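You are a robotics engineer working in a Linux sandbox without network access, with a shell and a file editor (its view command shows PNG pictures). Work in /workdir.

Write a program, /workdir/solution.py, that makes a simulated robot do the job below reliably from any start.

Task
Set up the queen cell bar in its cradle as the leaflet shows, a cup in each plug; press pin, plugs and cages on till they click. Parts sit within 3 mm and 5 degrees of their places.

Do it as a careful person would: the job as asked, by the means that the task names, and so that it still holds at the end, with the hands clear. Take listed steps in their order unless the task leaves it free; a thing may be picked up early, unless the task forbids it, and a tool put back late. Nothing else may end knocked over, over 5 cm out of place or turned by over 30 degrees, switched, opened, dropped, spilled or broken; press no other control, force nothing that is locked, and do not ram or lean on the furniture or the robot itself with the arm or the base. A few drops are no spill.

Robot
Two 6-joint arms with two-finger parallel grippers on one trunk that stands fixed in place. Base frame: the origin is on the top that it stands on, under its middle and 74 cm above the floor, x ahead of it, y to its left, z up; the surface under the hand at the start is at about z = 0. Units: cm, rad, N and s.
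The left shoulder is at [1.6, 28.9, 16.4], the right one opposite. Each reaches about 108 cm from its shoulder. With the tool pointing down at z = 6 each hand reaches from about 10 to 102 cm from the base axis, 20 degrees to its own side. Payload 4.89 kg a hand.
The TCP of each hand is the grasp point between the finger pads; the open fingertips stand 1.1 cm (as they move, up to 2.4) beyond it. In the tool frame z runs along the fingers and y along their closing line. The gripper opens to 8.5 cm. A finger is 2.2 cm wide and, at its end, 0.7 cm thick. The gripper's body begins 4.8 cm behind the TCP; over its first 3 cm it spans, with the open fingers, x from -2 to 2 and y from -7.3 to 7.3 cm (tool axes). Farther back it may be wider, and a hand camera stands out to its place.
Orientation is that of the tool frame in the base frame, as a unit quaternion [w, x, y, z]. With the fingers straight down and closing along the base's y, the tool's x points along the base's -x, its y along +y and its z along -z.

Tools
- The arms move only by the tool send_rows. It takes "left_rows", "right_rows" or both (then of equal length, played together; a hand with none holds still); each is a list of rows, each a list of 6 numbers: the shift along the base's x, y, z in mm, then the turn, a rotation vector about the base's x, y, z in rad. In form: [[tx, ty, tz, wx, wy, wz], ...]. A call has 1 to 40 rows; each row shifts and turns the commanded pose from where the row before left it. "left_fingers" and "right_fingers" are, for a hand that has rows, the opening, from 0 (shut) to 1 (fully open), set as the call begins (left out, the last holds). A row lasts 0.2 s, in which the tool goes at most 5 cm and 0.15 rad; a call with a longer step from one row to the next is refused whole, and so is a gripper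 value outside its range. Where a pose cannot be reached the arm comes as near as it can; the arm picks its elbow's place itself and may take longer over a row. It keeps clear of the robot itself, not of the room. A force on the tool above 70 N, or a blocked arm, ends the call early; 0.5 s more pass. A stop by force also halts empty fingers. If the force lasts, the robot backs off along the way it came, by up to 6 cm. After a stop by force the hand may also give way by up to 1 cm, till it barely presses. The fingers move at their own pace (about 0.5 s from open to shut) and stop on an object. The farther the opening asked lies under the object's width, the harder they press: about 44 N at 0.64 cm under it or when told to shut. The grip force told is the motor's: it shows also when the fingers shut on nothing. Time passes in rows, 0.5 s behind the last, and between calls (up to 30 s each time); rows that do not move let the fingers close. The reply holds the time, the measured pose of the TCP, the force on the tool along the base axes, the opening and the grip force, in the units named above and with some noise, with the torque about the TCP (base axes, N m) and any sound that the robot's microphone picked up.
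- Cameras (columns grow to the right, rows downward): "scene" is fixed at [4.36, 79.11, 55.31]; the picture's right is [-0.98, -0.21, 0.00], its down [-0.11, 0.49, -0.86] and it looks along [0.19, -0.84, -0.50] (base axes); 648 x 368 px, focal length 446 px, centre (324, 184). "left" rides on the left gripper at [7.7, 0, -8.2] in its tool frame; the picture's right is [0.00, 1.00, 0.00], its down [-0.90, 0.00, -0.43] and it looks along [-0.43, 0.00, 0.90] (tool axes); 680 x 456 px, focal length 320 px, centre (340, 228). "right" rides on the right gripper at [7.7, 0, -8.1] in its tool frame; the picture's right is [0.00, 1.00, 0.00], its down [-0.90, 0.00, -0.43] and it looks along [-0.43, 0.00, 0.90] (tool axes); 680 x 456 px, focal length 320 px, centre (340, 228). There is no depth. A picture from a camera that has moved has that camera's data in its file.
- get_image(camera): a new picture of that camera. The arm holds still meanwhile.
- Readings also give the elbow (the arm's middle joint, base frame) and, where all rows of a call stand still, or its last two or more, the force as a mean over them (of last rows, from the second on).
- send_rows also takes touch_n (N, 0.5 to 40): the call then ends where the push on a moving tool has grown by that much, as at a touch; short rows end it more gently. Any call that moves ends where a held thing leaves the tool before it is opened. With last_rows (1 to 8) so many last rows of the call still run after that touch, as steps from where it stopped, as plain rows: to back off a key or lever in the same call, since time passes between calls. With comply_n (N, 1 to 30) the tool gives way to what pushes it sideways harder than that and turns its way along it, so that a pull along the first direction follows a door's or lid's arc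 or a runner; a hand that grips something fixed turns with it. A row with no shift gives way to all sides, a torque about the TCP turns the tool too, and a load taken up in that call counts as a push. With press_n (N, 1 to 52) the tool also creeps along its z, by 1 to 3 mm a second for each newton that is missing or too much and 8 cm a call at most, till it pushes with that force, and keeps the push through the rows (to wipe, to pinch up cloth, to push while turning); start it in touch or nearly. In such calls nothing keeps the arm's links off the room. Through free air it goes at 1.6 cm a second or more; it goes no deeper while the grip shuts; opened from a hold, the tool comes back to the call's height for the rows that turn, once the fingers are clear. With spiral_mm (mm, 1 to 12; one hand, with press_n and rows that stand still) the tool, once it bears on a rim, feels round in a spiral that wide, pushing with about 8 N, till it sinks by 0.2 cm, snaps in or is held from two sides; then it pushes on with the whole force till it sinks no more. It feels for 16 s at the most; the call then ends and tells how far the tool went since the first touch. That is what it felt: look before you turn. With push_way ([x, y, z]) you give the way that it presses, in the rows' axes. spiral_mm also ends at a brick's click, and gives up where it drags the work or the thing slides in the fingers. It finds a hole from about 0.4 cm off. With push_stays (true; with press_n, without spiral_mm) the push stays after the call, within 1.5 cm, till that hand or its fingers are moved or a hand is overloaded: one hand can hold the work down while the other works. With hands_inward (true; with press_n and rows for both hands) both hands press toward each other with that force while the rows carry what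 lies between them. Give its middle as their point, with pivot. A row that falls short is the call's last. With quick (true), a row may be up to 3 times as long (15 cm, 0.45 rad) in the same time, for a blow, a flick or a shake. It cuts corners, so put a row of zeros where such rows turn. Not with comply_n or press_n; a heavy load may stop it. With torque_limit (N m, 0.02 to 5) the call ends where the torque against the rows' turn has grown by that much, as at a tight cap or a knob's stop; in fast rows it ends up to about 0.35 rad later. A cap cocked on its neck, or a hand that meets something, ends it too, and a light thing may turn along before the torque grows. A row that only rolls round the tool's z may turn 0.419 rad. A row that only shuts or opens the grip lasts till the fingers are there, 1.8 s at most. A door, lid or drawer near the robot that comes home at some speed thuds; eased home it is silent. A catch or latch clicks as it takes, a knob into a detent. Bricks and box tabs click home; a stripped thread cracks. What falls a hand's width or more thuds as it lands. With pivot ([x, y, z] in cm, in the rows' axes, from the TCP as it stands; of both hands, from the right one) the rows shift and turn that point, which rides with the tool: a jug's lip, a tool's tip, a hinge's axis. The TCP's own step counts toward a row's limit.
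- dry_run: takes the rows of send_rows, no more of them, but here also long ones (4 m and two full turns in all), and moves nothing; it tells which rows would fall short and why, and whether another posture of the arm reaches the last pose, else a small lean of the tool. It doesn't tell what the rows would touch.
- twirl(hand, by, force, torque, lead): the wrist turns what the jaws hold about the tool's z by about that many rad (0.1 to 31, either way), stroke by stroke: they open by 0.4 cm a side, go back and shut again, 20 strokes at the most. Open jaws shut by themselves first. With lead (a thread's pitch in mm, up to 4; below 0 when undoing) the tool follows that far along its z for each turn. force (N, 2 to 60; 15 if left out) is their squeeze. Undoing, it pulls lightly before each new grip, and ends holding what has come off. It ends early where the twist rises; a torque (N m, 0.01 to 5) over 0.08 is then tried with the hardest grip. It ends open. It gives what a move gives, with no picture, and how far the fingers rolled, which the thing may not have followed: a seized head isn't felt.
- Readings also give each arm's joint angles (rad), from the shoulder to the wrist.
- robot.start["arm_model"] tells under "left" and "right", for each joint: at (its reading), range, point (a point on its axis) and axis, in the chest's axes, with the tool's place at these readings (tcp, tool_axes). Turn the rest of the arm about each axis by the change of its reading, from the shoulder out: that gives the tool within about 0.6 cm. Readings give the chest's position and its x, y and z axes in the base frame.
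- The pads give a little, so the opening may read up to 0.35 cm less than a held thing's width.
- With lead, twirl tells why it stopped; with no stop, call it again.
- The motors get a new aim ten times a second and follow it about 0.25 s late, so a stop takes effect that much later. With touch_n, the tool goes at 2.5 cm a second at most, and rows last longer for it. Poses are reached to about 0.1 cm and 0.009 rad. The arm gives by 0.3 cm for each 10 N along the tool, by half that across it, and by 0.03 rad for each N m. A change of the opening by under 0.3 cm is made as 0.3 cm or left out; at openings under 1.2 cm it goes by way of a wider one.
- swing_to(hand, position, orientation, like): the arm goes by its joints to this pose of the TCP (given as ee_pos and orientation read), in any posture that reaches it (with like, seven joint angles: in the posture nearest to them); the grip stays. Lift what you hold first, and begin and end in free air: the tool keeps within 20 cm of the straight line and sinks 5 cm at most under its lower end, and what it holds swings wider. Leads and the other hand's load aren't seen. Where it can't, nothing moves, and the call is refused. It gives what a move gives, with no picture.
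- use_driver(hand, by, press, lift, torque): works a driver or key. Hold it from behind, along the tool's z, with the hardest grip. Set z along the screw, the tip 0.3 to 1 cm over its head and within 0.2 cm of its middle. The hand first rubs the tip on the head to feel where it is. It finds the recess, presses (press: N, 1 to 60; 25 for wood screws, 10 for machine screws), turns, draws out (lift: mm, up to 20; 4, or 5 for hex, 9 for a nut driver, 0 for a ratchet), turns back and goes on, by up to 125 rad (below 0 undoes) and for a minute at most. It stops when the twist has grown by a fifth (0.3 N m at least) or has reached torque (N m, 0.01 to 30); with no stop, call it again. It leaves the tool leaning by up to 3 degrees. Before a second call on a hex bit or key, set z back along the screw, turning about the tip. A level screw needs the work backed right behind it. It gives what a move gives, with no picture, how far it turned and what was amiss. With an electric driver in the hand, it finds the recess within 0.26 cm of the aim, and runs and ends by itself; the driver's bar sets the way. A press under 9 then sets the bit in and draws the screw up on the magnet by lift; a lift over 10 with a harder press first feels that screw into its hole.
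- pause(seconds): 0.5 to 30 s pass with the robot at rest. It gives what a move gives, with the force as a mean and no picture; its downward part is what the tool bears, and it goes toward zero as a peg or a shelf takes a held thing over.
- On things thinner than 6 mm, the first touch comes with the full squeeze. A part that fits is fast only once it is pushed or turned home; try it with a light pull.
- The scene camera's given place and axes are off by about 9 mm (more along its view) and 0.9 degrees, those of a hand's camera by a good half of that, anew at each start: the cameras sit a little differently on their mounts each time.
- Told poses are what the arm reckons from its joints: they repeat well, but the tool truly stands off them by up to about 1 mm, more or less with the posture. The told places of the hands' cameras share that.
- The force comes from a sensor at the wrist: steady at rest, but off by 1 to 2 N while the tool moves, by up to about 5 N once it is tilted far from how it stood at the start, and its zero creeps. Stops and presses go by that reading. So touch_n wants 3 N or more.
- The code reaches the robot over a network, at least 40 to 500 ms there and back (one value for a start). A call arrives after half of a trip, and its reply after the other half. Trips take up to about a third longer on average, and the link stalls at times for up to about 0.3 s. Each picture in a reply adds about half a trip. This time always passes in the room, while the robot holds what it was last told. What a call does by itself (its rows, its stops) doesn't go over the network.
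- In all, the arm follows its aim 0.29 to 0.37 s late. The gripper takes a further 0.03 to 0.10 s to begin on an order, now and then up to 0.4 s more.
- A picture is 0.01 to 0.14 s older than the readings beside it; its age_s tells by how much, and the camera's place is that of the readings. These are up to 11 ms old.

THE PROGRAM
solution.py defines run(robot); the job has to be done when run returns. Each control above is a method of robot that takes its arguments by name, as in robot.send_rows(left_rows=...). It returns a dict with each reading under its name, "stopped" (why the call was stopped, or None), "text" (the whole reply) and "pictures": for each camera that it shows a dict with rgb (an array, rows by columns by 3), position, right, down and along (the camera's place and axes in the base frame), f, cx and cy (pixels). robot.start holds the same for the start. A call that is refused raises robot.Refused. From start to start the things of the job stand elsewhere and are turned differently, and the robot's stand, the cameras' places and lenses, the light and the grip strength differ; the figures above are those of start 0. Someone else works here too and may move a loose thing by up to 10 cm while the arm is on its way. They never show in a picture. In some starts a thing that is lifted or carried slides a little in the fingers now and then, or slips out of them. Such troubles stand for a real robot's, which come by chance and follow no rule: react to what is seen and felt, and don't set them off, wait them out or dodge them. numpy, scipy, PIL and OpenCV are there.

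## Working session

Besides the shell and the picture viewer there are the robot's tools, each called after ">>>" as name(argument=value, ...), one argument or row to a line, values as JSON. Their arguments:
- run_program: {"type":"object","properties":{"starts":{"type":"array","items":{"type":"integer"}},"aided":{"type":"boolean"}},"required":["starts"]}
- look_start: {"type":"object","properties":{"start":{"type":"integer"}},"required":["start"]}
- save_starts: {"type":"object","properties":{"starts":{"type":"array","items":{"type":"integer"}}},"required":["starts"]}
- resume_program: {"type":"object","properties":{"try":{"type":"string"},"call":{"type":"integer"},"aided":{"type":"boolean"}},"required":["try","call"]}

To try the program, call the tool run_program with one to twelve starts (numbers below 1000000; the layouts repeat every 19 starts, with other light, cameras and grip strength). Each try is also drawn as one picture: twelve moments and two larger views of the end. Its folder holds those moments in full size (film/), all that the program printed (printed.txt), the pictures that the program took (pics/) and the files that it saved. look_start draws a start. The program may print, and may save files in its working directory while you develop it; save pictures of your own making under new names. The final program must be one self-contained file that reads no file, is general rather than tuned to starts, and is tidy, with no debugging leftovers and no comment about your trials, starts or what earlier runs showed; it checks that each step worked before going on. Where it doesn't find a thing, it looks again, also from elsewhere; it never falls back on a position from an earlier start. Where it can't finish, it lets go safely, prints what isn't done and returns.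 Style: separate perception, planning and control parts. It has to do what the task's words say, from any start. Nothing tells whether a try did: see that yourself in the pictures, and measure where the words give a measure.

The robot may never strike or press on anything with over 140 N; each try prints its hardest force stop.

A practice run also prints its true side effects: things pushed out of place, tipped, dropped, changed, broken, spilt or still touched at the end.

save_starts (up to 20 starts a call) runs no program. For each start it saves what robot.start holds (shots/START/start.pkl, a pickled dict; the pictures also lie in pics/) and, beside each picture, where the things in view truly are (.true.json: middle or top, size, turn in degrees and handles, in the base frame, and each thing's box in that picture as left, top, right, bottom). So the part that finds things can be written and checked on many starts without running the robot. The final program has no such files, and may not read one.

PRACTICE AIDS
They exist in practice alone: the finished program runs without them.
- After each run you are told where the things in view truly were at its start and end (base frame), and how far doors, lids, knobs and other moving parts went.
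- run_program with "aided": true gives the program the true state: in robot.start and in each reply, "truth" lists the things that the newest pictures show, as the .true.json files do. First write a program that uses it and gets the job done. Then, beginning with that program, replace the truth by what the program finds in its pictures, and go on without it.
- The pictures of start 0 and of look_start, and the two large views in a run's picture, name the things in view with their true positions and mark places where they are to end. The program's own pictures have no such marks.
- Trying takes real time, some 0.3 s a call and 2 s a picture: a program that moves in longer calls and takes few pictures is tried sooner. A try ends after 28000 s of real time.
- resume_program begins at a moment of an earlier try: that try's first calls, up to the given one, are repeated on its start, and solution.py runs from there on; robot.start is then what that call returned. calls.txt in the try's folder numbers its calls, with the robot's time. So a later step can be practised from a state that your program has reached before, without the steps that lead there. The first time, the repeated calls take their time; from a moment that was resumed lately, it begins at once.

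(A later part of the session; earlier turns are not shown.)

>>> run_program(
  starts=[1,2,4,9,11,13,3,5],
  aided=true,
)

```text
start 1: the program ran to its end; ended at 1143 s after 684 calls; force stops 0; side effects: none; picture: runs/036_start1/film.png
truly, at the start (base frame, cm): cell bar middle [12.4, -19.2, 0.9], turned -163.0 degrees; cell cup middle [23.7, -0.8, 0.9], turned -51.0 degrees; cell cup middle [35.3, 13.5, 0.9], turned -173.0 degrees; cell cup middle [30.1, -22.3, 0.9], turned 59.0 degrees; cell cup middle [34.5, 21.2, 0.9], turned 53.0 degrees; cup plug middle [47.2, 19.4, 1.1], turned -22.0 degrees; queen cage middle [46.9, -44.6, 1.5], turned 159.0 degrees; cup plug middle [31.7, -13.8, 1.1], turned 36.0 degrees; queen cage middle [19.0, -30.2, 1.5], turned 70.0 degrees; cup plug middle [47.3, -2.1, 1.1], turned -142.0 degrees; queen cage middle [48.9, -57.2, 1.5], turned -11.0 degrees; cup plug middle [46.8, -28.5, 1.1], turned -84.0 degrees; queen cage middle [33.6, -38.4, 1.5], turned -19.0 degrees; year pin middle [20.4, -44.1, 0.8], turned -69.0 degrees; leaflet middle [66.0, -15.2, 13.3], turned -86.0 degrees
truly, at the end (base frame, cm): cell bar middle [37.5, -20.0, 3.5], turned 90.0 degrees; cell cup middle [37.6, -23.5, 6.2], turned -82.0 degrees; cell cup middle [37.6, -16.5, 6.2], turned 151.0 degrees; cell cup middle [37.5, -29.5, 6.2], turned 42.0 degrees; cell cup middle [37.5, -10.5, 6.2], turned 23.0 degrees; cup plug middle [37.5, -16.5, 4.8], turned 8.0 degrees; queen cage middle [37.5, -29.5, 7.2], turned -31.0 degrees; cup plug middle [37.5, -10.5, 4.8], turned 36.0 degrees; queen cage middle [37.5, -10.5, 7.2], turned 60.0 degrees; cup plug middle [37.5, -23.5, 4.8], turned -96.0 degrees; queen cage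 middle [37.5, -23.5, 7.2], turned 31.0 degrees; cup plug middle [37.5, -29.5, 4.8], turned -83.0 degrees; queen cage middle [37.5, -16.5, 7.2], turned 87.0 degrees; year pin middle [37.5, -20.0, 3.8], turned -81.0 degrees
PUT cage [ 4.2 -6.4  1.5] gap 1.0 yaw-bearing 69
PUT failed cup [4.8 2.8 0.8] it cannot be put there as it is held
While seating a cage: the left arm has no free way.
The cell bar is set up.

start 2: the program ran to its end; ended at 1195 s after 687 calls; force stops 0; side effects: none; picture: runs/036_start2/film.png
truly, at the start (base frame, cm): cell bar middle [29.5, -9.6, 0.9], turned -96.0 degrees; cell cup middle [50.7, 26.0, 0.9], turned 65.0 degrees; cup plug middle [26.0, 16.7, 1.1], turned 78.0 degrees; queen cage middle [23.8, -30.8, 1.5], turned 42.0 degrees; cup plug middle [25.6, 21.7, 1.1], turned -88.0 degrees; queen cage middle [18.8, -12.6, 1.5], turned 46.0 degrees; cup plug middle [20.6, -2.3, 1.1], turned 69.0 degrees; queen cage middle [22.8, -45.7, 1.5], turned -70.0 degrees; cup plug middle [45.3, 29.2, 1.1], turned -167.0 degrees; queen cage middle [43.0, -4.2, 1.5], turned 94.0 degrees; year pin middle [37.3, -39.1, 0.8], turned -56.0 degrees; leaflet middle [65.4, -2.3, 13.3], turned -91.0 degrees
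truly, at the end (base frame, cm): cell bar middle [37.5, -5.0, 3.5], turned -90.0 degrees; cell cup middle [37.5, -8.5, 6.2], turned -61.0 degrees; cell cup middle [37.5, 4.5, 6.2], turned 172.0 degrees; cell cup middle [37.5, -1.5, 6.2], turned -38.0 degrees; cell cup middle [37.5, -14.5, 6.2], turned 19.0 degrees; cup plug middle [37.5, -1.5, 4.8], turned 32.0 degrees; queen cage middle [37.5, -8.5, 7.2], turned 48.0 degrees; cup plug middle [37.5, -8.5, 4.8], turned -148.0 degrees; queen cage middle [37.5, -14.5, 7.2], turned -179.0 degrees; cup plug middle [37.5, 4.5, 4.8], turned 173.0 degrees; queen cage middle [37.5, -1.5, 7.2], turned 110.0 degrees; cup plug middle [37.5, -14.5, 4.8], turned 133.0 degrees; queen cage middle [37.5, 4.5, 7.2], turned 5.0 degrees; year pin middle [37.5, -5.0, 3.8], turned -88.0 degrees
PUT plug [ 6.9 -2.3  1.1] gap 1.6 yaw-bearing -148
PUT failed cup [3.2 5.2 0.8] the right arm has no free way
PUT cage [ 16.  -48.1   1.5] gap 1.6 yaw-bearing -62
While seating a cage: lifting it was cut short.
The cell bar is set up.

start 4: the program ran to its end; ended at 1057 s after 672 calls; force stops 0; side effects: none; picture: runs/036_start4/film.png
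truly, at the start (base frame, cm): cell bar middle [22.6, -12.1, 0.9], turned 62.0 degrees; cell cup middle [55.7, 19.1, 0.9], turned 100.0 degrees; cup plug middle [24.7, 5.6, 1.1], turned -41.0 degrees; queen cage middle [44.3, -16.1, 1.5], turned 60.0 degrees; cup plug middle [30.2, 9.2, 1.1], turned 129.0 degrees; queen cage middle [31.1, -44.3, 1.5], turned 159.0 degrees; cup plug middle [38.0, 25.7, 1.1], turned 116.0 degrees; queen cage middle [43.1, -28.8, 1.5], turned 12.0 degrees; cup plug middle [23.4, 15.5, 1.1], turned -111.0 degrees; queen cage middle [45.5, -38.7, 1.5], turned 172.0 degrees; year pin middle [24.9, -32.8, 0.8], turned -72.0 degrees; leaflet middle [63.9, -19.5, 13.3], turned -96.0 degrees; top bar middle [49.9, 50.5, 0.9], turned -90.0 degrees; top bar middle [44.6, 50.5, 0.9], turned -90.0 degrees; top bar middle [39.3, 50.5, 0.9], turned -90.0 degrees; bottom bar middle [34.0, 51.0, 0.5], turned -90.0 degrees
truly, at the end (base frame, cm): cell bar middle [37.5, -10.0, 3.5], turned 90.0 degrees; cell cup middle [37.5, -19.6, 6.2], turned 69.0 degrees; cell cup middle [37.5, -6.5, 6.2], turned -32.0 degrees; cell cup middle [37.6, -13.5, 6.2], turned 29.0 degrees; queen cage middle [37.5, -19.5, 7.2], turned 19.0 degrees; cup plug middle [37.5, -6.5, 4.8], turned 84.0 degrees; queen cage middle [37.5, -0.5, 7.2], turned 58.0 degrees; cup plug middle [37.5, -0.5, 4.8], turned 71.0 degrees; queen cage middle [37.5, -6.5, 7.2], turned 178.0 degrees; cup plug middle [37.5, -19.5, 4.8], turned -141.0 degrees; queen cage middle [37.5, -13.5, 7.2], turned 62.0 degrees; year pin middle [37.5, -10.0, 3.8], turned 88.0 degrees
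PUT cage [ 6.3 -6.4  1.5] gap 0.4 yaw-bearing 25
PUT failed cup [5.2 4.2 0.8] the fingers shut to 0.87 cm on what should be 1.18 cm wide
PUT failed plug [  5.4 -52.1   1.1] the right arm has no free way
The cell bar is set up.

start 9: the program ran to its end; ended at 1272 s after 725 calls; force stops 0; side effects: none; picture: runs/036_start9/film.png
truly, at the start (base frame, cm): cell bar middle [13.9, -3.5, 0.9], turned -111.0 degrees; cell cup middle [46.0, 27.0, 0.9], turned -30.0 degrees; cell cup middle [50.5, -6.4, 0.9], turned 101.0 degrees; cup plug middle [27.1, 41.5, 1.1], turned 136.0 degrees; queen cage middle [50.3, -24.1, 1.5], turned 2.0 degrees; cup plug middle [53.0, 28.3, 1.1], turned -177.0 degrees; queen cage middle [20.1, -30.0, 1.5], turned 158.0 degrees; cup plug middle [35.8, 35.3, 1.1], turned 175.0 degrees; queen cage middle [46.0, 12.6, 1.5], turned 38.0 degrees; cup plug middle [32.1, 20.9, 1.1], turned -127.0 degrees; queen cage middle [41.5, -20.9, 1.5], turned -80.0 degrees; year pin middle [42.6, -13.8, 0.8], turned -151.0 degrees; leaflet middle [66.8, 8.9, 13.3], turned -90.0 degrees
truly, at the end (base frame, cm): cell bar middle [37.5, 0.0, 3.5], turned -90.0 degrees; cell cup middle [37.5, -9.5, 6.2], turned -76.0 degrees; cell cup middle [37.6, 9.5, 6.2], turned -84.0 degrees; cell cup middle [37.6, 3.5, 6.2], turned -176.0 degrees; cell cup middle [37.5, -3.5, 6.2], turned 86.0 degrees; cup plug middle [37.5, 3.5, 4.8], turned 106.0 degrees; queen cage middle [37.5, -3.5, 7.2], turned 58.0 degrees; cup plug middle [37.5, -9.5, 4.8], turned 123.0 degrees; queen cage middle [37.5, 9.5, 7.2], turned 19.0 degrees; cup plug middle [37.5, -3.5, 4.8], turned 85.0 degrees; queen cage middle [37.5, -9.5, 7.2], turned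 75.0 degrees; cup plug middle [37.5, 9.5, 4.8], turned 30.0 degrees; queen cage middle [37.5, 3.5, 7.2], turned 44.0 degrees; year pin middle [37.5, 0.0, 3.8], turned -88.0 degrees
PUT plug [6.4 0.  1.1] gap 0.7 yaw-bearing 157
PUT failed cup [2.4 6.1 0.8] the right arm has no free way
PUT failed cage [18.1 41.   1.5] it lies otherwise than planned for
While seating a bar: the fingers shut to 1.84 cm on what should be 2.50 cm wide.
The cell bar is set up.

start 11: the program ran to its end; ended at 1707 s after 774 calls; force stops 0; side effects: none; picture: runs/036_start11/film.png
truly, at the start (base frame, cm): cell bar middle [51.9, 5.7, 0.9], turned 92.0 degrees; cell cup middle [21.0, 40.4, 0.9], turned 146.0 degrees; cell cup middle [52.5, 24.3, 0.9], turned 20.0 degrees; cell cup middle [44.9, 31.9, 0.9], turned -9.0 degrees; cell cup middle [34.7, 42.2, 0.9], turned 141.0 degrees; cup plug middle [20.8, 29.0, 1.1], turned 68.0 degrees; queen cage middle [41.1, -23.1, 1.5], turned 11.0 degrees; cup plug middle [9.7, 25.5, 1.1], turned 142.0 degrees; queen cage middle [52.9, -34.9, 1.5], turned 20.0 degrees; cup plug middle [44.0, -5.4, 1.1], turned -31.0 degrees; queen cage middle [29.5, -4.2, 1.5], turned -112.0 degrees; cup plug middle [32.6, 13.5, 1.1], turned -96.0 degrees; queen cage middle [49.1, -26.5, 1.5], turned -106.0 degrees; year pin middle [42.6, -36.4, 0.8], turned -19.0 degrees; leaflet middle [66.8, 0.2, 13.3], turned -93.0 degrees
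truly, at the end (base frame, cm): cell bar middle [37.5, 0.0, 3.5], turned 90.0 degrees; cell cup middle [5.0, 2.5, 0.6], turned -74.0 degrees; cell cup middle [37.5, 3.4, 6.1], turned -10.0 degrees; cell cup middle [37.5, -3.6, 6.1], turned -54.0 degrees; cell cup middle [37.5, -9.6, 6.2], turned 66.0 degrees; cup plug middle [37.5, -3.5, 4.8], turned 37.0 degrees; queen cage middle [1.6, -23.3, 1.5], turned 12.0 degrees; cup plug middle [37.5, 3.5, 4.8], turned -172.0 degrees; queen cage middle [52.9, -34.9, 1.5], turned 20.0 degrees; cup plug middle [37.5, -9.5, 4.8], turned -92.0 degrees; queen cage middle [23.7, -0.5, 1.5], turned -134.0 degrees; cup plug middle [37.5, 9.5, 4.8], turned -127.0 degrees; queen cage middle [49.1, -26.5, 1.5], turned -106.0 degrees; year pin middle [37.5, 0.0, 3.8], turned -73.0 degrees
PUT cage [ 7.5 -5.6  1.5] gap 1.5 yaw-bearing -50
PUT cup [4.1 4.9 0.8] gap 1.2 yaw-bearing -26
PUT failed cage [  2.4 -29.7   1.5] the right arm fell short (no stop was told)
While seating a cup: no hand has room to take it.
While seating a cup: no hand has room to take it.
While seating a cup: no hand has room to take it.
While seating a cup: no hand has room to take it.
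While seating a cup: no hand has room to take it.
While seating a cup: no hand has room to take it.
While seating a cup: no hand has room to take it.
While seating a cup: no hand has room to take it.
While seating a cup: no hand has room to take it.
While seating a cup: no hand has room to take it.
While seating a cup: no hand has room to take it.
While seating a cup: no hand has room to take it.
While seating a cup: no hand has room to take it.
While seating a cup: no hand has room to take it.
While seating a cup: no hand has room to take it.
Stopped: a cup could not be seated.  Not seated: 1 x cup, 4 x cage.

start 13: the program ran to its end; ended at 1395 s after 706 calls; force stops 0; side effects: none; picture: runs/036_start13/film.png
truly, at the start (base frame, cm): cell bar middle [12.6, -24.2, 0.9], turned -148.0 degrees; cup plug middle [24.5, 19.7, 1.1], turned 65.0 degrees; queen cage middle [42.6, -49.2, 1.5], turned -167.0 degrees; cup plug middle [62.9, 18.4, 1.1], turned 103.0 degrees; queen cage middle [35.6, -35.2, 1.5], turned 161.0 degrees; cup plug middle [46.8, 19.5, 1.1], turned 45.0 degrees; queen cage middle [39.6, -41.0, 1.5], turned -177.0 degrees; cup plug middle [18.4, 0.5, 1.1], turned 151.0 degrees; queen cage middle [53.6, -54.0, 1.5], turned -3.0 degrees; year pin middle [44.7, -21.7, 0.8], turned -85.0 degrees; leaflet middle [58.6, -15.8, 13.3], turned -88.0 degrees
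truly, at the end (base frame, cm): cell bar middle [37.5, -10.0, 3.5], turned -90.0 degrees; cell cup middle [37.5, -0.5, 6.2], turned 84.0 degrees; queen cage middle [37.5, -13.5, 7.2], turned 77.0 degrees; cup plug middle [37.5, -0.5, 4.8], turned 58.0 degrees; queen cage middle [37.5, -6.5, 7.2], turned 81.0 degrees; queen cage middle [37.5, -0.5, 7.2], turned 49.0 degrees; cup plug middle [37.5, -6.5, 4.8], turned 136.0 degrees; queen cage middle [37.5, -19.5, 7.2], turned 74.0 degrees; year pin middle [37.5, -10.0, 3.8], turned 90.0 degrees
PUT cage [ 5.  -5.5  1.5] gap 1.2 yaw-bearing 100
PUT failed cup [2.6 5.9 0.8] the right arm has no free way
PUT failed plug [15.8 40.8  1.1] the left arm has no free way
The cell bar is set up.

start 3: the program ran to its end; ended at 1030 s after 571 calls; force stops 0; side effects: none; picture: runs/036_start3/film.png
truly, at the start (base frame, cm): cell bar middle [43.5, -24.4, 0.9], turned -90.0 degrees; cell cup middle [42.9, 27.3, 0.9], turned 112.0 degrees; queen cage middle [33.0, -30.6, 1.5], turned 57.0 degrees; cup plug middle [52.0, 37.5, 1.1], turned -162.0 degrees; queen cage middle [10.4, -10.6, 1.5], turned -150.0 degrees; queen cage middle [35.3, -48.1, 1.5], turned 115.0 degrees; cup plug middle [43.9, -3.6, 1.1], turned 8.0 degrees; queen cage middle [19.3, -25.8, 1.5], turned 83.0 degrees; leaflet middle [58.5, -8.9, 13.3], turned -87.0 degrees
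truly, at the end (base frame, cm): cell bar middle [32.5, -5.0, 3.5], turned -90.0 degrees; cell cup middle [32.5, -14.5, 6.2], turned 67.0 degrees; queen cage middle [32.5, -14.5, 7.2], turned 46.0 degrees; cup plug middle [32.5, -14.5, 4.8], turned 124.0 degrees; queen cage middle [32.5, -1.5, 7.2], turned 74.0 degrees; queen cage middle [32.5, 4.5, 7.2], turned 49.0 degrees; queen cage middle [32.5, -8.5, 7.2], turned 56.0 degrees; year pin middle [32.5, -5.0, 3.8], turned -77.0 degrees
PUT cage [9.  0.  1.5] gap 0.5 yaw-bearing -21
The cell bar is set up.

start 5: the program ran to its end; ended at 1131 s after 647 calls; force stops 0; side effects: none; picture: runs/036_start5/film.png
truly, at the start (base frame, cm): cell bar middle [23.5, 5.4, 0.9], turned 79.0 degrees; cell cup middle [41.5, 5.1, 0.9], turned -69.0 degrees; cell cup middle [13.8, 21.1, 0.9], turned 59.0 degrees; cell cup middle [15.7, 27.4, 0.9], turned 10.0 degrees; cell cup middle [17.4, 16.1, 0.9], turned -94.0 degrees; cup plug middle [43.6, 31.0, 1.1], turned 52.0 degrees; queen cage middle [31.8, -34.2, 1.5], turned -110.0 degrees; cup plug middle [26.2, 31.0, 1.1], turned -150.0 degrees; queen cage middle [19.8, -17.3, 1.5], turned -5.0 degrees; cup plug middle [47.2, 22.5, 1.1], turned -116.0 degrees; queen cage middle [8.4, -6.7, 1.5], turned 84.0 degrees; cup plug middle [14.9, 3.6, 1.1], turned 111.0 degrees; queen cage middle [38.2, -25.1, 1.5], turned 18.0 degrees; year pin middle [18.1, -28.7, 0.8], turned 107.0 degrees; leaflet middle [57.6, -3.1, 13.3], turned -98.0 degrees
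truly, at the end (base frame, cm): cell bar middle [32.5, -5.0, 3.5], turned 90.0 degrees; cell cup middle [32.5, -14.5, 6.2], turned -84.0 degrees; cell cup middle [32.5, -1.5, 6.2], turned 30.0 degrees; cell cup middle [32.5, -8.5, 6.2], turned 115.0 degrees; cup plug middle [32.5, -8.5, 4.8], turned 66.0 degrees; queen cage middle [32.5, 4.5, 7.2], turned 55.0 degrees; cup plug middle [32.5, 4.5, 4.8], turned -90.0 degrees; queen cage middle [32.5, -14.5, 7.2], turned 165.0 degrees; cup plug middle [32.5, -14.5, 4.8], turned -161.0 degrees; queen cage middle [32.5, -1.5, 7.2], turned 32.0 degrees; queen cage middle [32.5, -8.5, 7.2], turned 60.0 degrees; year pin middle [32.5, -5.0, 3.8], turned 121.0 degrees
PUT failed cup [ 1.4 -5.6  0.8] the left arm has no free way
PUT failed cage [7.2 4.2 1.5] it cannot be put there as it is held
The cell bar is set up.
```

```bash
cd /workdir && grep -n -E "cup" runs/036_start11/log.txt | cut -c1-230 | head -60
```

```text
3:survey done 90.2 ['bar', 'cage', 'cage', 'cage', 'cage', 'cup', 'cup', 'cup', 'cup', 'pin', 'plug', 'plug', 'plug', 'plug']
15:  locate_resting #23 cup off [-0.  0.  0.  0. -0. -0.] sup 0.87 ev 2.48 st 1 0.1s err [ 0.02 -0.05 -0.05] true [21.0, 40.4, 0.9] yaw 146.0 tilt 0 
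16:  locate_resting #23 cup off [-0.22  0.07  0.    0.   -0.   -0.  ] sup 0.67 ev 1.75 st -1 0.1s err [-0.2   0.02 -0.05] true [21.0, 40.4, 0.9] yaw 146.0 tilt 0 
28:  locate_held #24 cup off [-0.08  0.03 -0.    0.    0.13 -0.  ] sup 0.52 ev 0.44 st 1 0.1s err [ 0.07 -0.14 -0.13] true [4.1, 5.4, 4.0] yaw -154.0 tilt 1 GUESS err [ 0.09 -0.16 -0.08] 
47:survey done 369.4 ['bar', 'cage', 'cage', 'cage', 'cup', 'cup', 'cup', 'cup', 'pin', 'plug', 'plug', 'plug', 'plug']
136:PLAN t=674.9 cup seat [37.47 -9.5   5.3 ] loose 4/7 1.0s left seat at [34.68 42.22  0.85] st 1 m=3.74 g=-0.16 w=1.18 pick [30.  0.] 1.95 o=2.5 place [-45.   0.] 1.95 o=2.5
138:  locate_resting #63 cup off [-0.  0. -0. -0.  0.  0.] sup 0.87 ev 2.39 st 1 0.1s err [-0.03  0.01 -0.05] true [34.7, 42.2, 0.9] yaw 141.0 tilt 0 
139:  locate_resting #63 cup off [ 0.21  0.14 -0.   -0.    0.    0.  ] sup 0.64 ev 1.51 st -1 0.1s err [ 0.19  0.15 -0.05] true [34.7, 42.2, 0.9] yaw 141.0 tilt 0 
143:  locate_held #64 cup off [-0.02  0.02  0.    0.   -0.01  0.  ] sup 0.50 ev 0.40 st 1 0.1s err [-0.07  0.08 -0.01] true [37.6, -9.6, 9.2] yaw 66.0 tilt 0 GUESS err [-0.09  0.07 -0.03] 
147:  press_home cup ok=True h=-0.03 clicked=False lateral [0.02 0.04]
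149:  locate_seated #65 cup off [ 0.02 -0.01  0.15  0.    0.02  0.  ] sup 0.82 ev 2.12 st 1 0.1s err [-0.11  0.04  0.2 ] true [37.6, -9.5, 6.1] yaw 66.0 tilt 0 
150:PLAN t=718.8 cup seat [37.48 -3.5   5.3 ] loose 3/6 0.6s left seat at [44.79 31.94  0.85] st 1 m=3.74 g=-0.16 w=1.18 pick [ 0. -0.] 1.95 o=2.5 place [-45.   0.] 1.95 o=2.5
151:  locate_resting #66 cup off [-0.  0. -0. -0. -0.  0.] sup 0.85 ev 2.28 st 1 0.1s err [-0.06  0.04 -0.05] true [44.9, 31.9, 0.9] yaw -9.0 tilt 0 
152:  locate_resting #66 cup off [ 0.25  0.02 -0.   -0.    0.    0.  ] sup 0.65 ev 1.54 st -1 0.1s err [ 0.19  0.06 -0.05] true [44.9, 31.9, 0.9] yaw -9.0 tilt 0 
156:  locate_held #67 cup off [ 0.   -0.06  0.   -0.   -0.02 -0.  ] sup 0.54 ev 0.62 st 1 0.1s err [-0.06  0.02  0.02] true [37.5, -3.6, 9.1] yaw -55.0 tilt 0 GUESS err [-0.02  0.07  0.02] 
160:  press_home cup ok=True h=0.03 clicked=False lateral [ 0.04 -0.03]
162:  locate_seated #68 cup off [-0.02  0.03  0.11 -0.02 -0.01 -0.  ] sup 0.82 ev 2.10 st 1 0.0s err [-0.07  0.08  0.16] true [37.5, -3.6, 6.1] yaw -54.0 tilt 0 
163:PLAN t=757.1 cup seat [37.48  3.5   5.3 ] loose 2/5 0.3s left seat at [52.52 24.28  0.85] st 1 m=3.74 g=-0.16 w=1.18 pick [ 0. -0.] 1.95 o=2.5 place [-30.   0.] 1.95 o=2.5
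164:  locate_resting #69 cup off [-0.  0.  0. -0.  0. -0.] sup 0.85 ev 2.32 st 1 0.1s err [-0.02  0.   -0.05] true [52.5, 24.3, 0.9] yaw 20.0 tilt 0 
165:  locate_resting #69 cup off [ 0.25  0.01 -0.   -0.    0.    0.  ] sup 0.65 ev 1.55 st -1 0.1s err [ 0.24  0.02 -0.05] true [52.5, 24.3, 0.9] yaw 20.0 tilt 0 
169:  locate_held #70 cup off [ 0.   -0.04  0.   -0.   -0.01 -0.  ] sup 0.61 ev 1.01 st 1 0.1s err [-0.07 -0.02  0.01] true [37.5, 3.5, 9.1] yaw -10.0 tilt 0 GUESS err [-0.06  0.02  0.01] 
173:  press_home cup ok=True h=0.01 clicked=False lateral [-0.01 -0.01]
175:  locate_seated #71 cup off [-0.02  0.01  0.11 -0.01 -0.   -0.  ] sup 0.83 ev 2.16 st 1 0.0s err [-0.05  0.08  0.16] true [37.5, 3.4, 6.1] yaw -10.0 tilt 0 
176:  turning cup [4.95 2.55 0.59] [-0.95 -0.3   0.  ] 23s None
178:  clearing cup [4.95 2.55 0.59] [-0.95 -0.3   0.  ] 0s left m=3.74 to [21.45  2.55  1.5 ] [ 0.71 -0.71  0.  ]
179:PLAN t=789.8 cup seat [37.48  9.5   5.3 ] loose 1/4 26.7s left RELOC at [ 7.34 -5.69  1.5 ] st 0 m=3.74 g=0.12 w=2.86 pick [-87.  30.] 1.67 o=4.2 place [-45.  30.] 1.95 o=4.2
189:  turning cup [4.95 2.55 0.59] [-0.95 -0.3   0.  ] 21s None
190:  clearing cup [4.95 2.55 0.59] [-0.95 -0.3   0.  ] 0s None
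191:PLAN t=848.7 cup seat [37.48  9.5   5.3 ] loose 1/4 24.2s None
199:  search_round cup [4.95 2.55 0.59] 1 5 -> True #77 ['[4.94 2.48 0.59] st 0 err [-0.06 -0.02 -0.01] true [5.0, 2.5, 0.6] yaw -74.0 tilt 90']
201:  turning cup [4.94 2.48 0.59] [-0.96 -0.29  0.  ] 23s None
202:  clearing cup [4.94 2.48 0.59] [-0.96 -0.29  0.  ] 0s None
203:PLAN t=887.5 cup seat [37.48  9.5   5.3 ] loose 1/5 26.3s None
210:  search_round cup [4.94 2.48 0.59] 1 5 -> True #80 ['[4.95 2.5  0.59] st 0 err [-0.05  0.   -0.01] true [5.0, 2.5, 0.6] yaw -74.0 tilt 90']
212:  turning cup [4.95 2.5  0.59] [-0.96 -0.29  0.  ] 23s None
213:  clearing cup [4.95 2.5  0.59] [-0.96 -0.29  0.  ] 0s None
214:PLAN t=926.8 cup seat [37.48  9.5   5.3 ] loose 1/5 25.5s None
218:  find_anyhow cup [81, 82, 83] 12s None
222:  search_round cup [4.95 2.5  0.59] 1 5 -> True #84 ['[5.   2.51 0.59] st 0 err [-0.    0.01 -0.01] true [5.0, 2.5, 0.6] yaw -74.0 tilt 90']
224:  turning cup [5.   2.51 0.59] [-0.96 -0.29  0.  ] 22s None
225:  clearing cup [5.   2.51 0.59] [-0.96 -0.29  0.  ] 0s None
226:PLAN t=1002.0 cup seat [37.48  9.5   5.3 ] loose 1/5 24.2s None
230:  find_anyhow cup [85, 86, 87] 13s None
234:  search_round cup [5.   2.51 0.59] 1 5 -> True #88 ['[4.97 2.52 0.59] st 0 err [-0.03  0.02 -0.01] true [5.0, 2.5, 0.6] yaw -74.0 tilt 90']
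236:  turning cup [4.97 2.52 0.59] [-0.96 -0.28  0.  ] 21s None
237:  clearing cup [4.97 2.52 0.59] [-0.96 -0.28  0.  ] 0s None
238:PLAN t=1076.4 cup seat [37.48  9.5   5.3 ] loose 1/5 23.5s None
245:  search_round cup [4.97 2.52 0.59] 1 5 -> True #91 ['[4.98 2.53 0.59] st 0 err [-0.02  0.03 -0.01] true [5.0, 2.5, 0.6] yaw -74.0 tilt 90']
247:  turning cup [4.98 2.53 0.59] [-0.96 -0.28  0.  ] 20s None
248:  clearing cup [4.98 2.53 0.59] [-0.96 -0.28  0.  ] 0s None
249:PLAN t=1113.0 cup seat [37.48  9.5   5.3 ] loose 1/5 22.6s None
256:  search_round cup [4.98 2.53 0.59] 1 5 -> True #94 ['[4.94 2.5  0.59] st 0 err [-0.06 -0.   -0.01] true [5.0, 2.5, 0.6] yaw -74.0 tilt 90']
258:  turning cup [4.94 2.5  0.59] [-0.95 -0.3   0.  ] 19s None
259:  clearing cup [4.94 2.5  0.59] [-0.95 -0.3   0.  ] 0s None
260:PLAN t=1148.5 cup seat [37.48  9.5   5.3 ] loose 1/5 21.8s None
264:  find_anyhow cup [95, 96, 97] 13s None
268:  search_round cup [4.94 2.5  0.59] 1 5 -> True #98 ['[4.98 2.49 0.59] st 0 err [-0.02 -0.01 -0.01] true [5.0, 2.5, 0.6] yaw -74.0 tilt 90']
270:  turning cup [4.98 2.49 0.59] [-0.96 -0.3   0.  ] 20s None
271:  clearing cup [4.98 2.49 0.59] [-0.96 -0.3   0.  ] 0s None
272:PLAN t=1221.3 cup seat [37.48  9.5   5.3 ] loose 1/5 23.1s None
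```

```bash
cd /workdir && sed -n 14,47p runs/036_start11/log.txt | cut -c1-250; python rv.py 036_start11 24 -24 -25 -26 -77
```

```text
    send 157.8 right {'right_fingers': 0.2917647058823529} -> [8.55, -13.31, 60.0] F [0.7, 0.4, 0.0] w 2.52 0.1 {} 
  locate_resting #23 cup off [-0.  0.  0.  0. -0. -0.] sup 0.87 ev 2.48 st 1 0.1s err [ 0.02 -0.05 -0.05] true [21.0, 40.4, 0.9] yaw 146.0 tilt 0 
  locate_resting #23 cup off [-0.22  0.07  0.    0.   -0.   -0.  ] sup 0.67 ev 1.75 st -1 0.1s err [-0.2   0.02 -0.05] true [21.0, 40.4, 0.9] yaw 146.0 tilt 0 
    send 168.6 right {'touch_n': 6} -> [23.01, 39.86, 2.96] F [-0.3, 0.0, 1.1] w 2.52 0.0 {} 
    send 172.0 right {'touch_n': 5} -> [22.26, 40.04, 2.32] F [0.4, 0.0, 1.3] w 2.52 0.0 {} 
    send 173.3 right {'touch_n': 5} -> [22.22, 40.13, 2.31] F [0.2, 0.1, 1.3] w 2.52 0.0 {} 
    send 175.2 right {'right_fingers': 0.10941176470588235} -> [22.23, 40.13, 2.43] F [-0.3, 0.1, 1.0] w 1.21 17.8 {} 
    DRY refused right hand would fall short: row 7 (row 7: the arm would meet the robot's body; short by 0.3 cm and 0.017 rad; no clear posture reaches the last pose from here; it does with the tool turned by [0.367, -0.367, 0.0] rad about the base a
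    DRY refused right hand would fall short: row 8, 9 (row 8: the arm would meet the robot's body; short by 0.3 cm and 0.017 rad; no clear posture reaches the last pose from here; it does with the tool turned by [0.367, -0.367, 0.0] rad about the bas
    DRY refused right hand would fall short: row 9 (row 9: the arm would meet the robot's body; short by 0.5 cm and 0.0 rad; no clear posture reaches the last pose from here; it does with the tool turned by [0.367, -0.367, 0.0] rad about the base axe
    DRY refused right hand would fall short: row 27, 28 (row 27: the arm would meet the robot's body; short by 0.4 cm and 0.017 rad; no clear posture reaches the last pose from here; it does with the tool turned by [0.367, -0.367, 0.0] rad about the 
    DRY refused right hand would fall short: row 9, 10 (row 9: the arm would meet the robot's body; short by 0.4 cm and 0.017 rad; no clear posture reaches the last pose from here; it does with the tool turned by [0.367, -0.367, 0.0] rad about the ba
    DRY refused right hand would fall short: row 10 (row 10: the arm would meet the robot's body; short by 0.4 cm and 0.017 rad; no clear posture reaches the last pose from here; it does with the tool turned by [0.367, -0.367, 0.0] rad about the base
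    DRY refused right hand would fall short: row 14, 15 (row 14: the arm would meet the robot's body; short by 0.5 cm and 0.017 rad; no clear posture reaches the last pose from here; it does with the tool turned by [0.367, -0.367, 0.0] rad about the 
  locate_held #24 cup off [-0.08  0.03 -0.    0.    0.13 -0.  ] sup 0.52 ev 0.44 st 1 0.1s err [ 0.07 -0.14 -0.13] true [4.1, 5.4, 4.0] yaw -154.0 tilt 1 GUESS err [ 0.09 -0.16 -0.08] 
    send 193.3 right {'touch_n': 3} -> [5.04, 6.1, 5.5] F [1.4, 1.3, -0.5] w 1.21 17.8 {} 
    send 195.1 right {'right_fingers': 0.2917647058823529} -> [4.95, 6.09, 5.51] F [1.3, 1.7, -0.3] w 2.48 0.0 {} 
    send 220.2 right {'right_fingers': 0.4894117647058824} -> [40.31, -23.21, 8.72] F [-0.7, 0.3, 1.0] w 4.17 0.1 {} 
  locate_resting #26 cage off [ 0.  0. -0. -0.  0.  0.] sup 0.67 ev 3.22 st 0 0.1s err [ 0.06 -0.03 -0.  ] true [41.1, -23.1, 1.5] yaw 11.0 tilt 91 
  locate_resting #26 cage off [ 0.11  0.03  0.    0.   -0.    0.01] sup 0.46 ev -0.81 st 0 0.1s err [ 0.16 -0.   -0.  ] true [41.1, -23.1, 1.5] yaw 11.0 tilt 91 
    send 225.9 right {'touch_n': 6} -> [40.41, -23.28, 3.77] F [-0.1, -0.4, 0.1] w 4.17 0.1 {} 
    send 227.8 right {'touch_n': 5} -> [40.42, -23.29, 2.83] F [-0.4, -0.1, 1.2] w 4.17 0.1 {} 
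    send 230.2 right {'right_fingers': 0.25411764705882356} -> [40.41, -23.29, 2.83] F [-0.3, 0.1, 1.5] w 2.92 25.4 {} 
SETBACK 238.2 #26 the right arm fell short (no stop was told)
SETBACK 240.2 #26 the right arm fell short (no stop was told)
    send 242.2 right {'touch_n': 4} -> [2.13, -28.92, 10.65] F [1.3, 0.8, -0.5] w 2.84 24.2 {} stopped in row 7 (right hand): the force on the tool changed by as much as was asked; the commanded pose now l
    send 243.9 right {'right_fingers': 0.4517647058823529} -> [2.13, -28.93, 10.66] F [1.6, 0.5, -0.6] w 3.84 0.1 {'heard': 'thud'} 
FALLEN cage [  2.47 -29.69  11.47] #26
    send 263.8 right {'right_fingers': 1.0} -> [-2.26, -26.85, 18.38] F [0.2, 0.9, -0.6] w 8.52 0.0 {} 
  search_round cage [  2.47 -29.69  11.47] 4 5 -> True #27 ['[  1.59 -23.15   1.5 ] st 0 err [-0.01  0.15  0.  ] true [1.6, -23.3, 1.5] yaw 12.0 tilt 91']
    send 288.1 left {'left_fingers': 1.0} -> [31.37, 32.0, 30.37] F [-0.2, 0.9, 0.8] w 8.52 0.1 {} 
calibrate 6 [37.46  0.05  0.  ] 90.0 0.88 corr [-0.06 -0.17  0.09] lift [0.   0.   0.01]
calibrate 5 [37.5  -0.04  0.  ] 89.96 0.85 corr [-0.53  0.02  1.25] lift [0.   0.   0.02]
survey done 369.4 ['bar', 'cage', 'cage', 'cage', 'cup', 'cup', 'cup', 'cup', 'pin', 'plug', 'plug', 'plug', 'plug']
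```

View /workdir/v/m.jpg

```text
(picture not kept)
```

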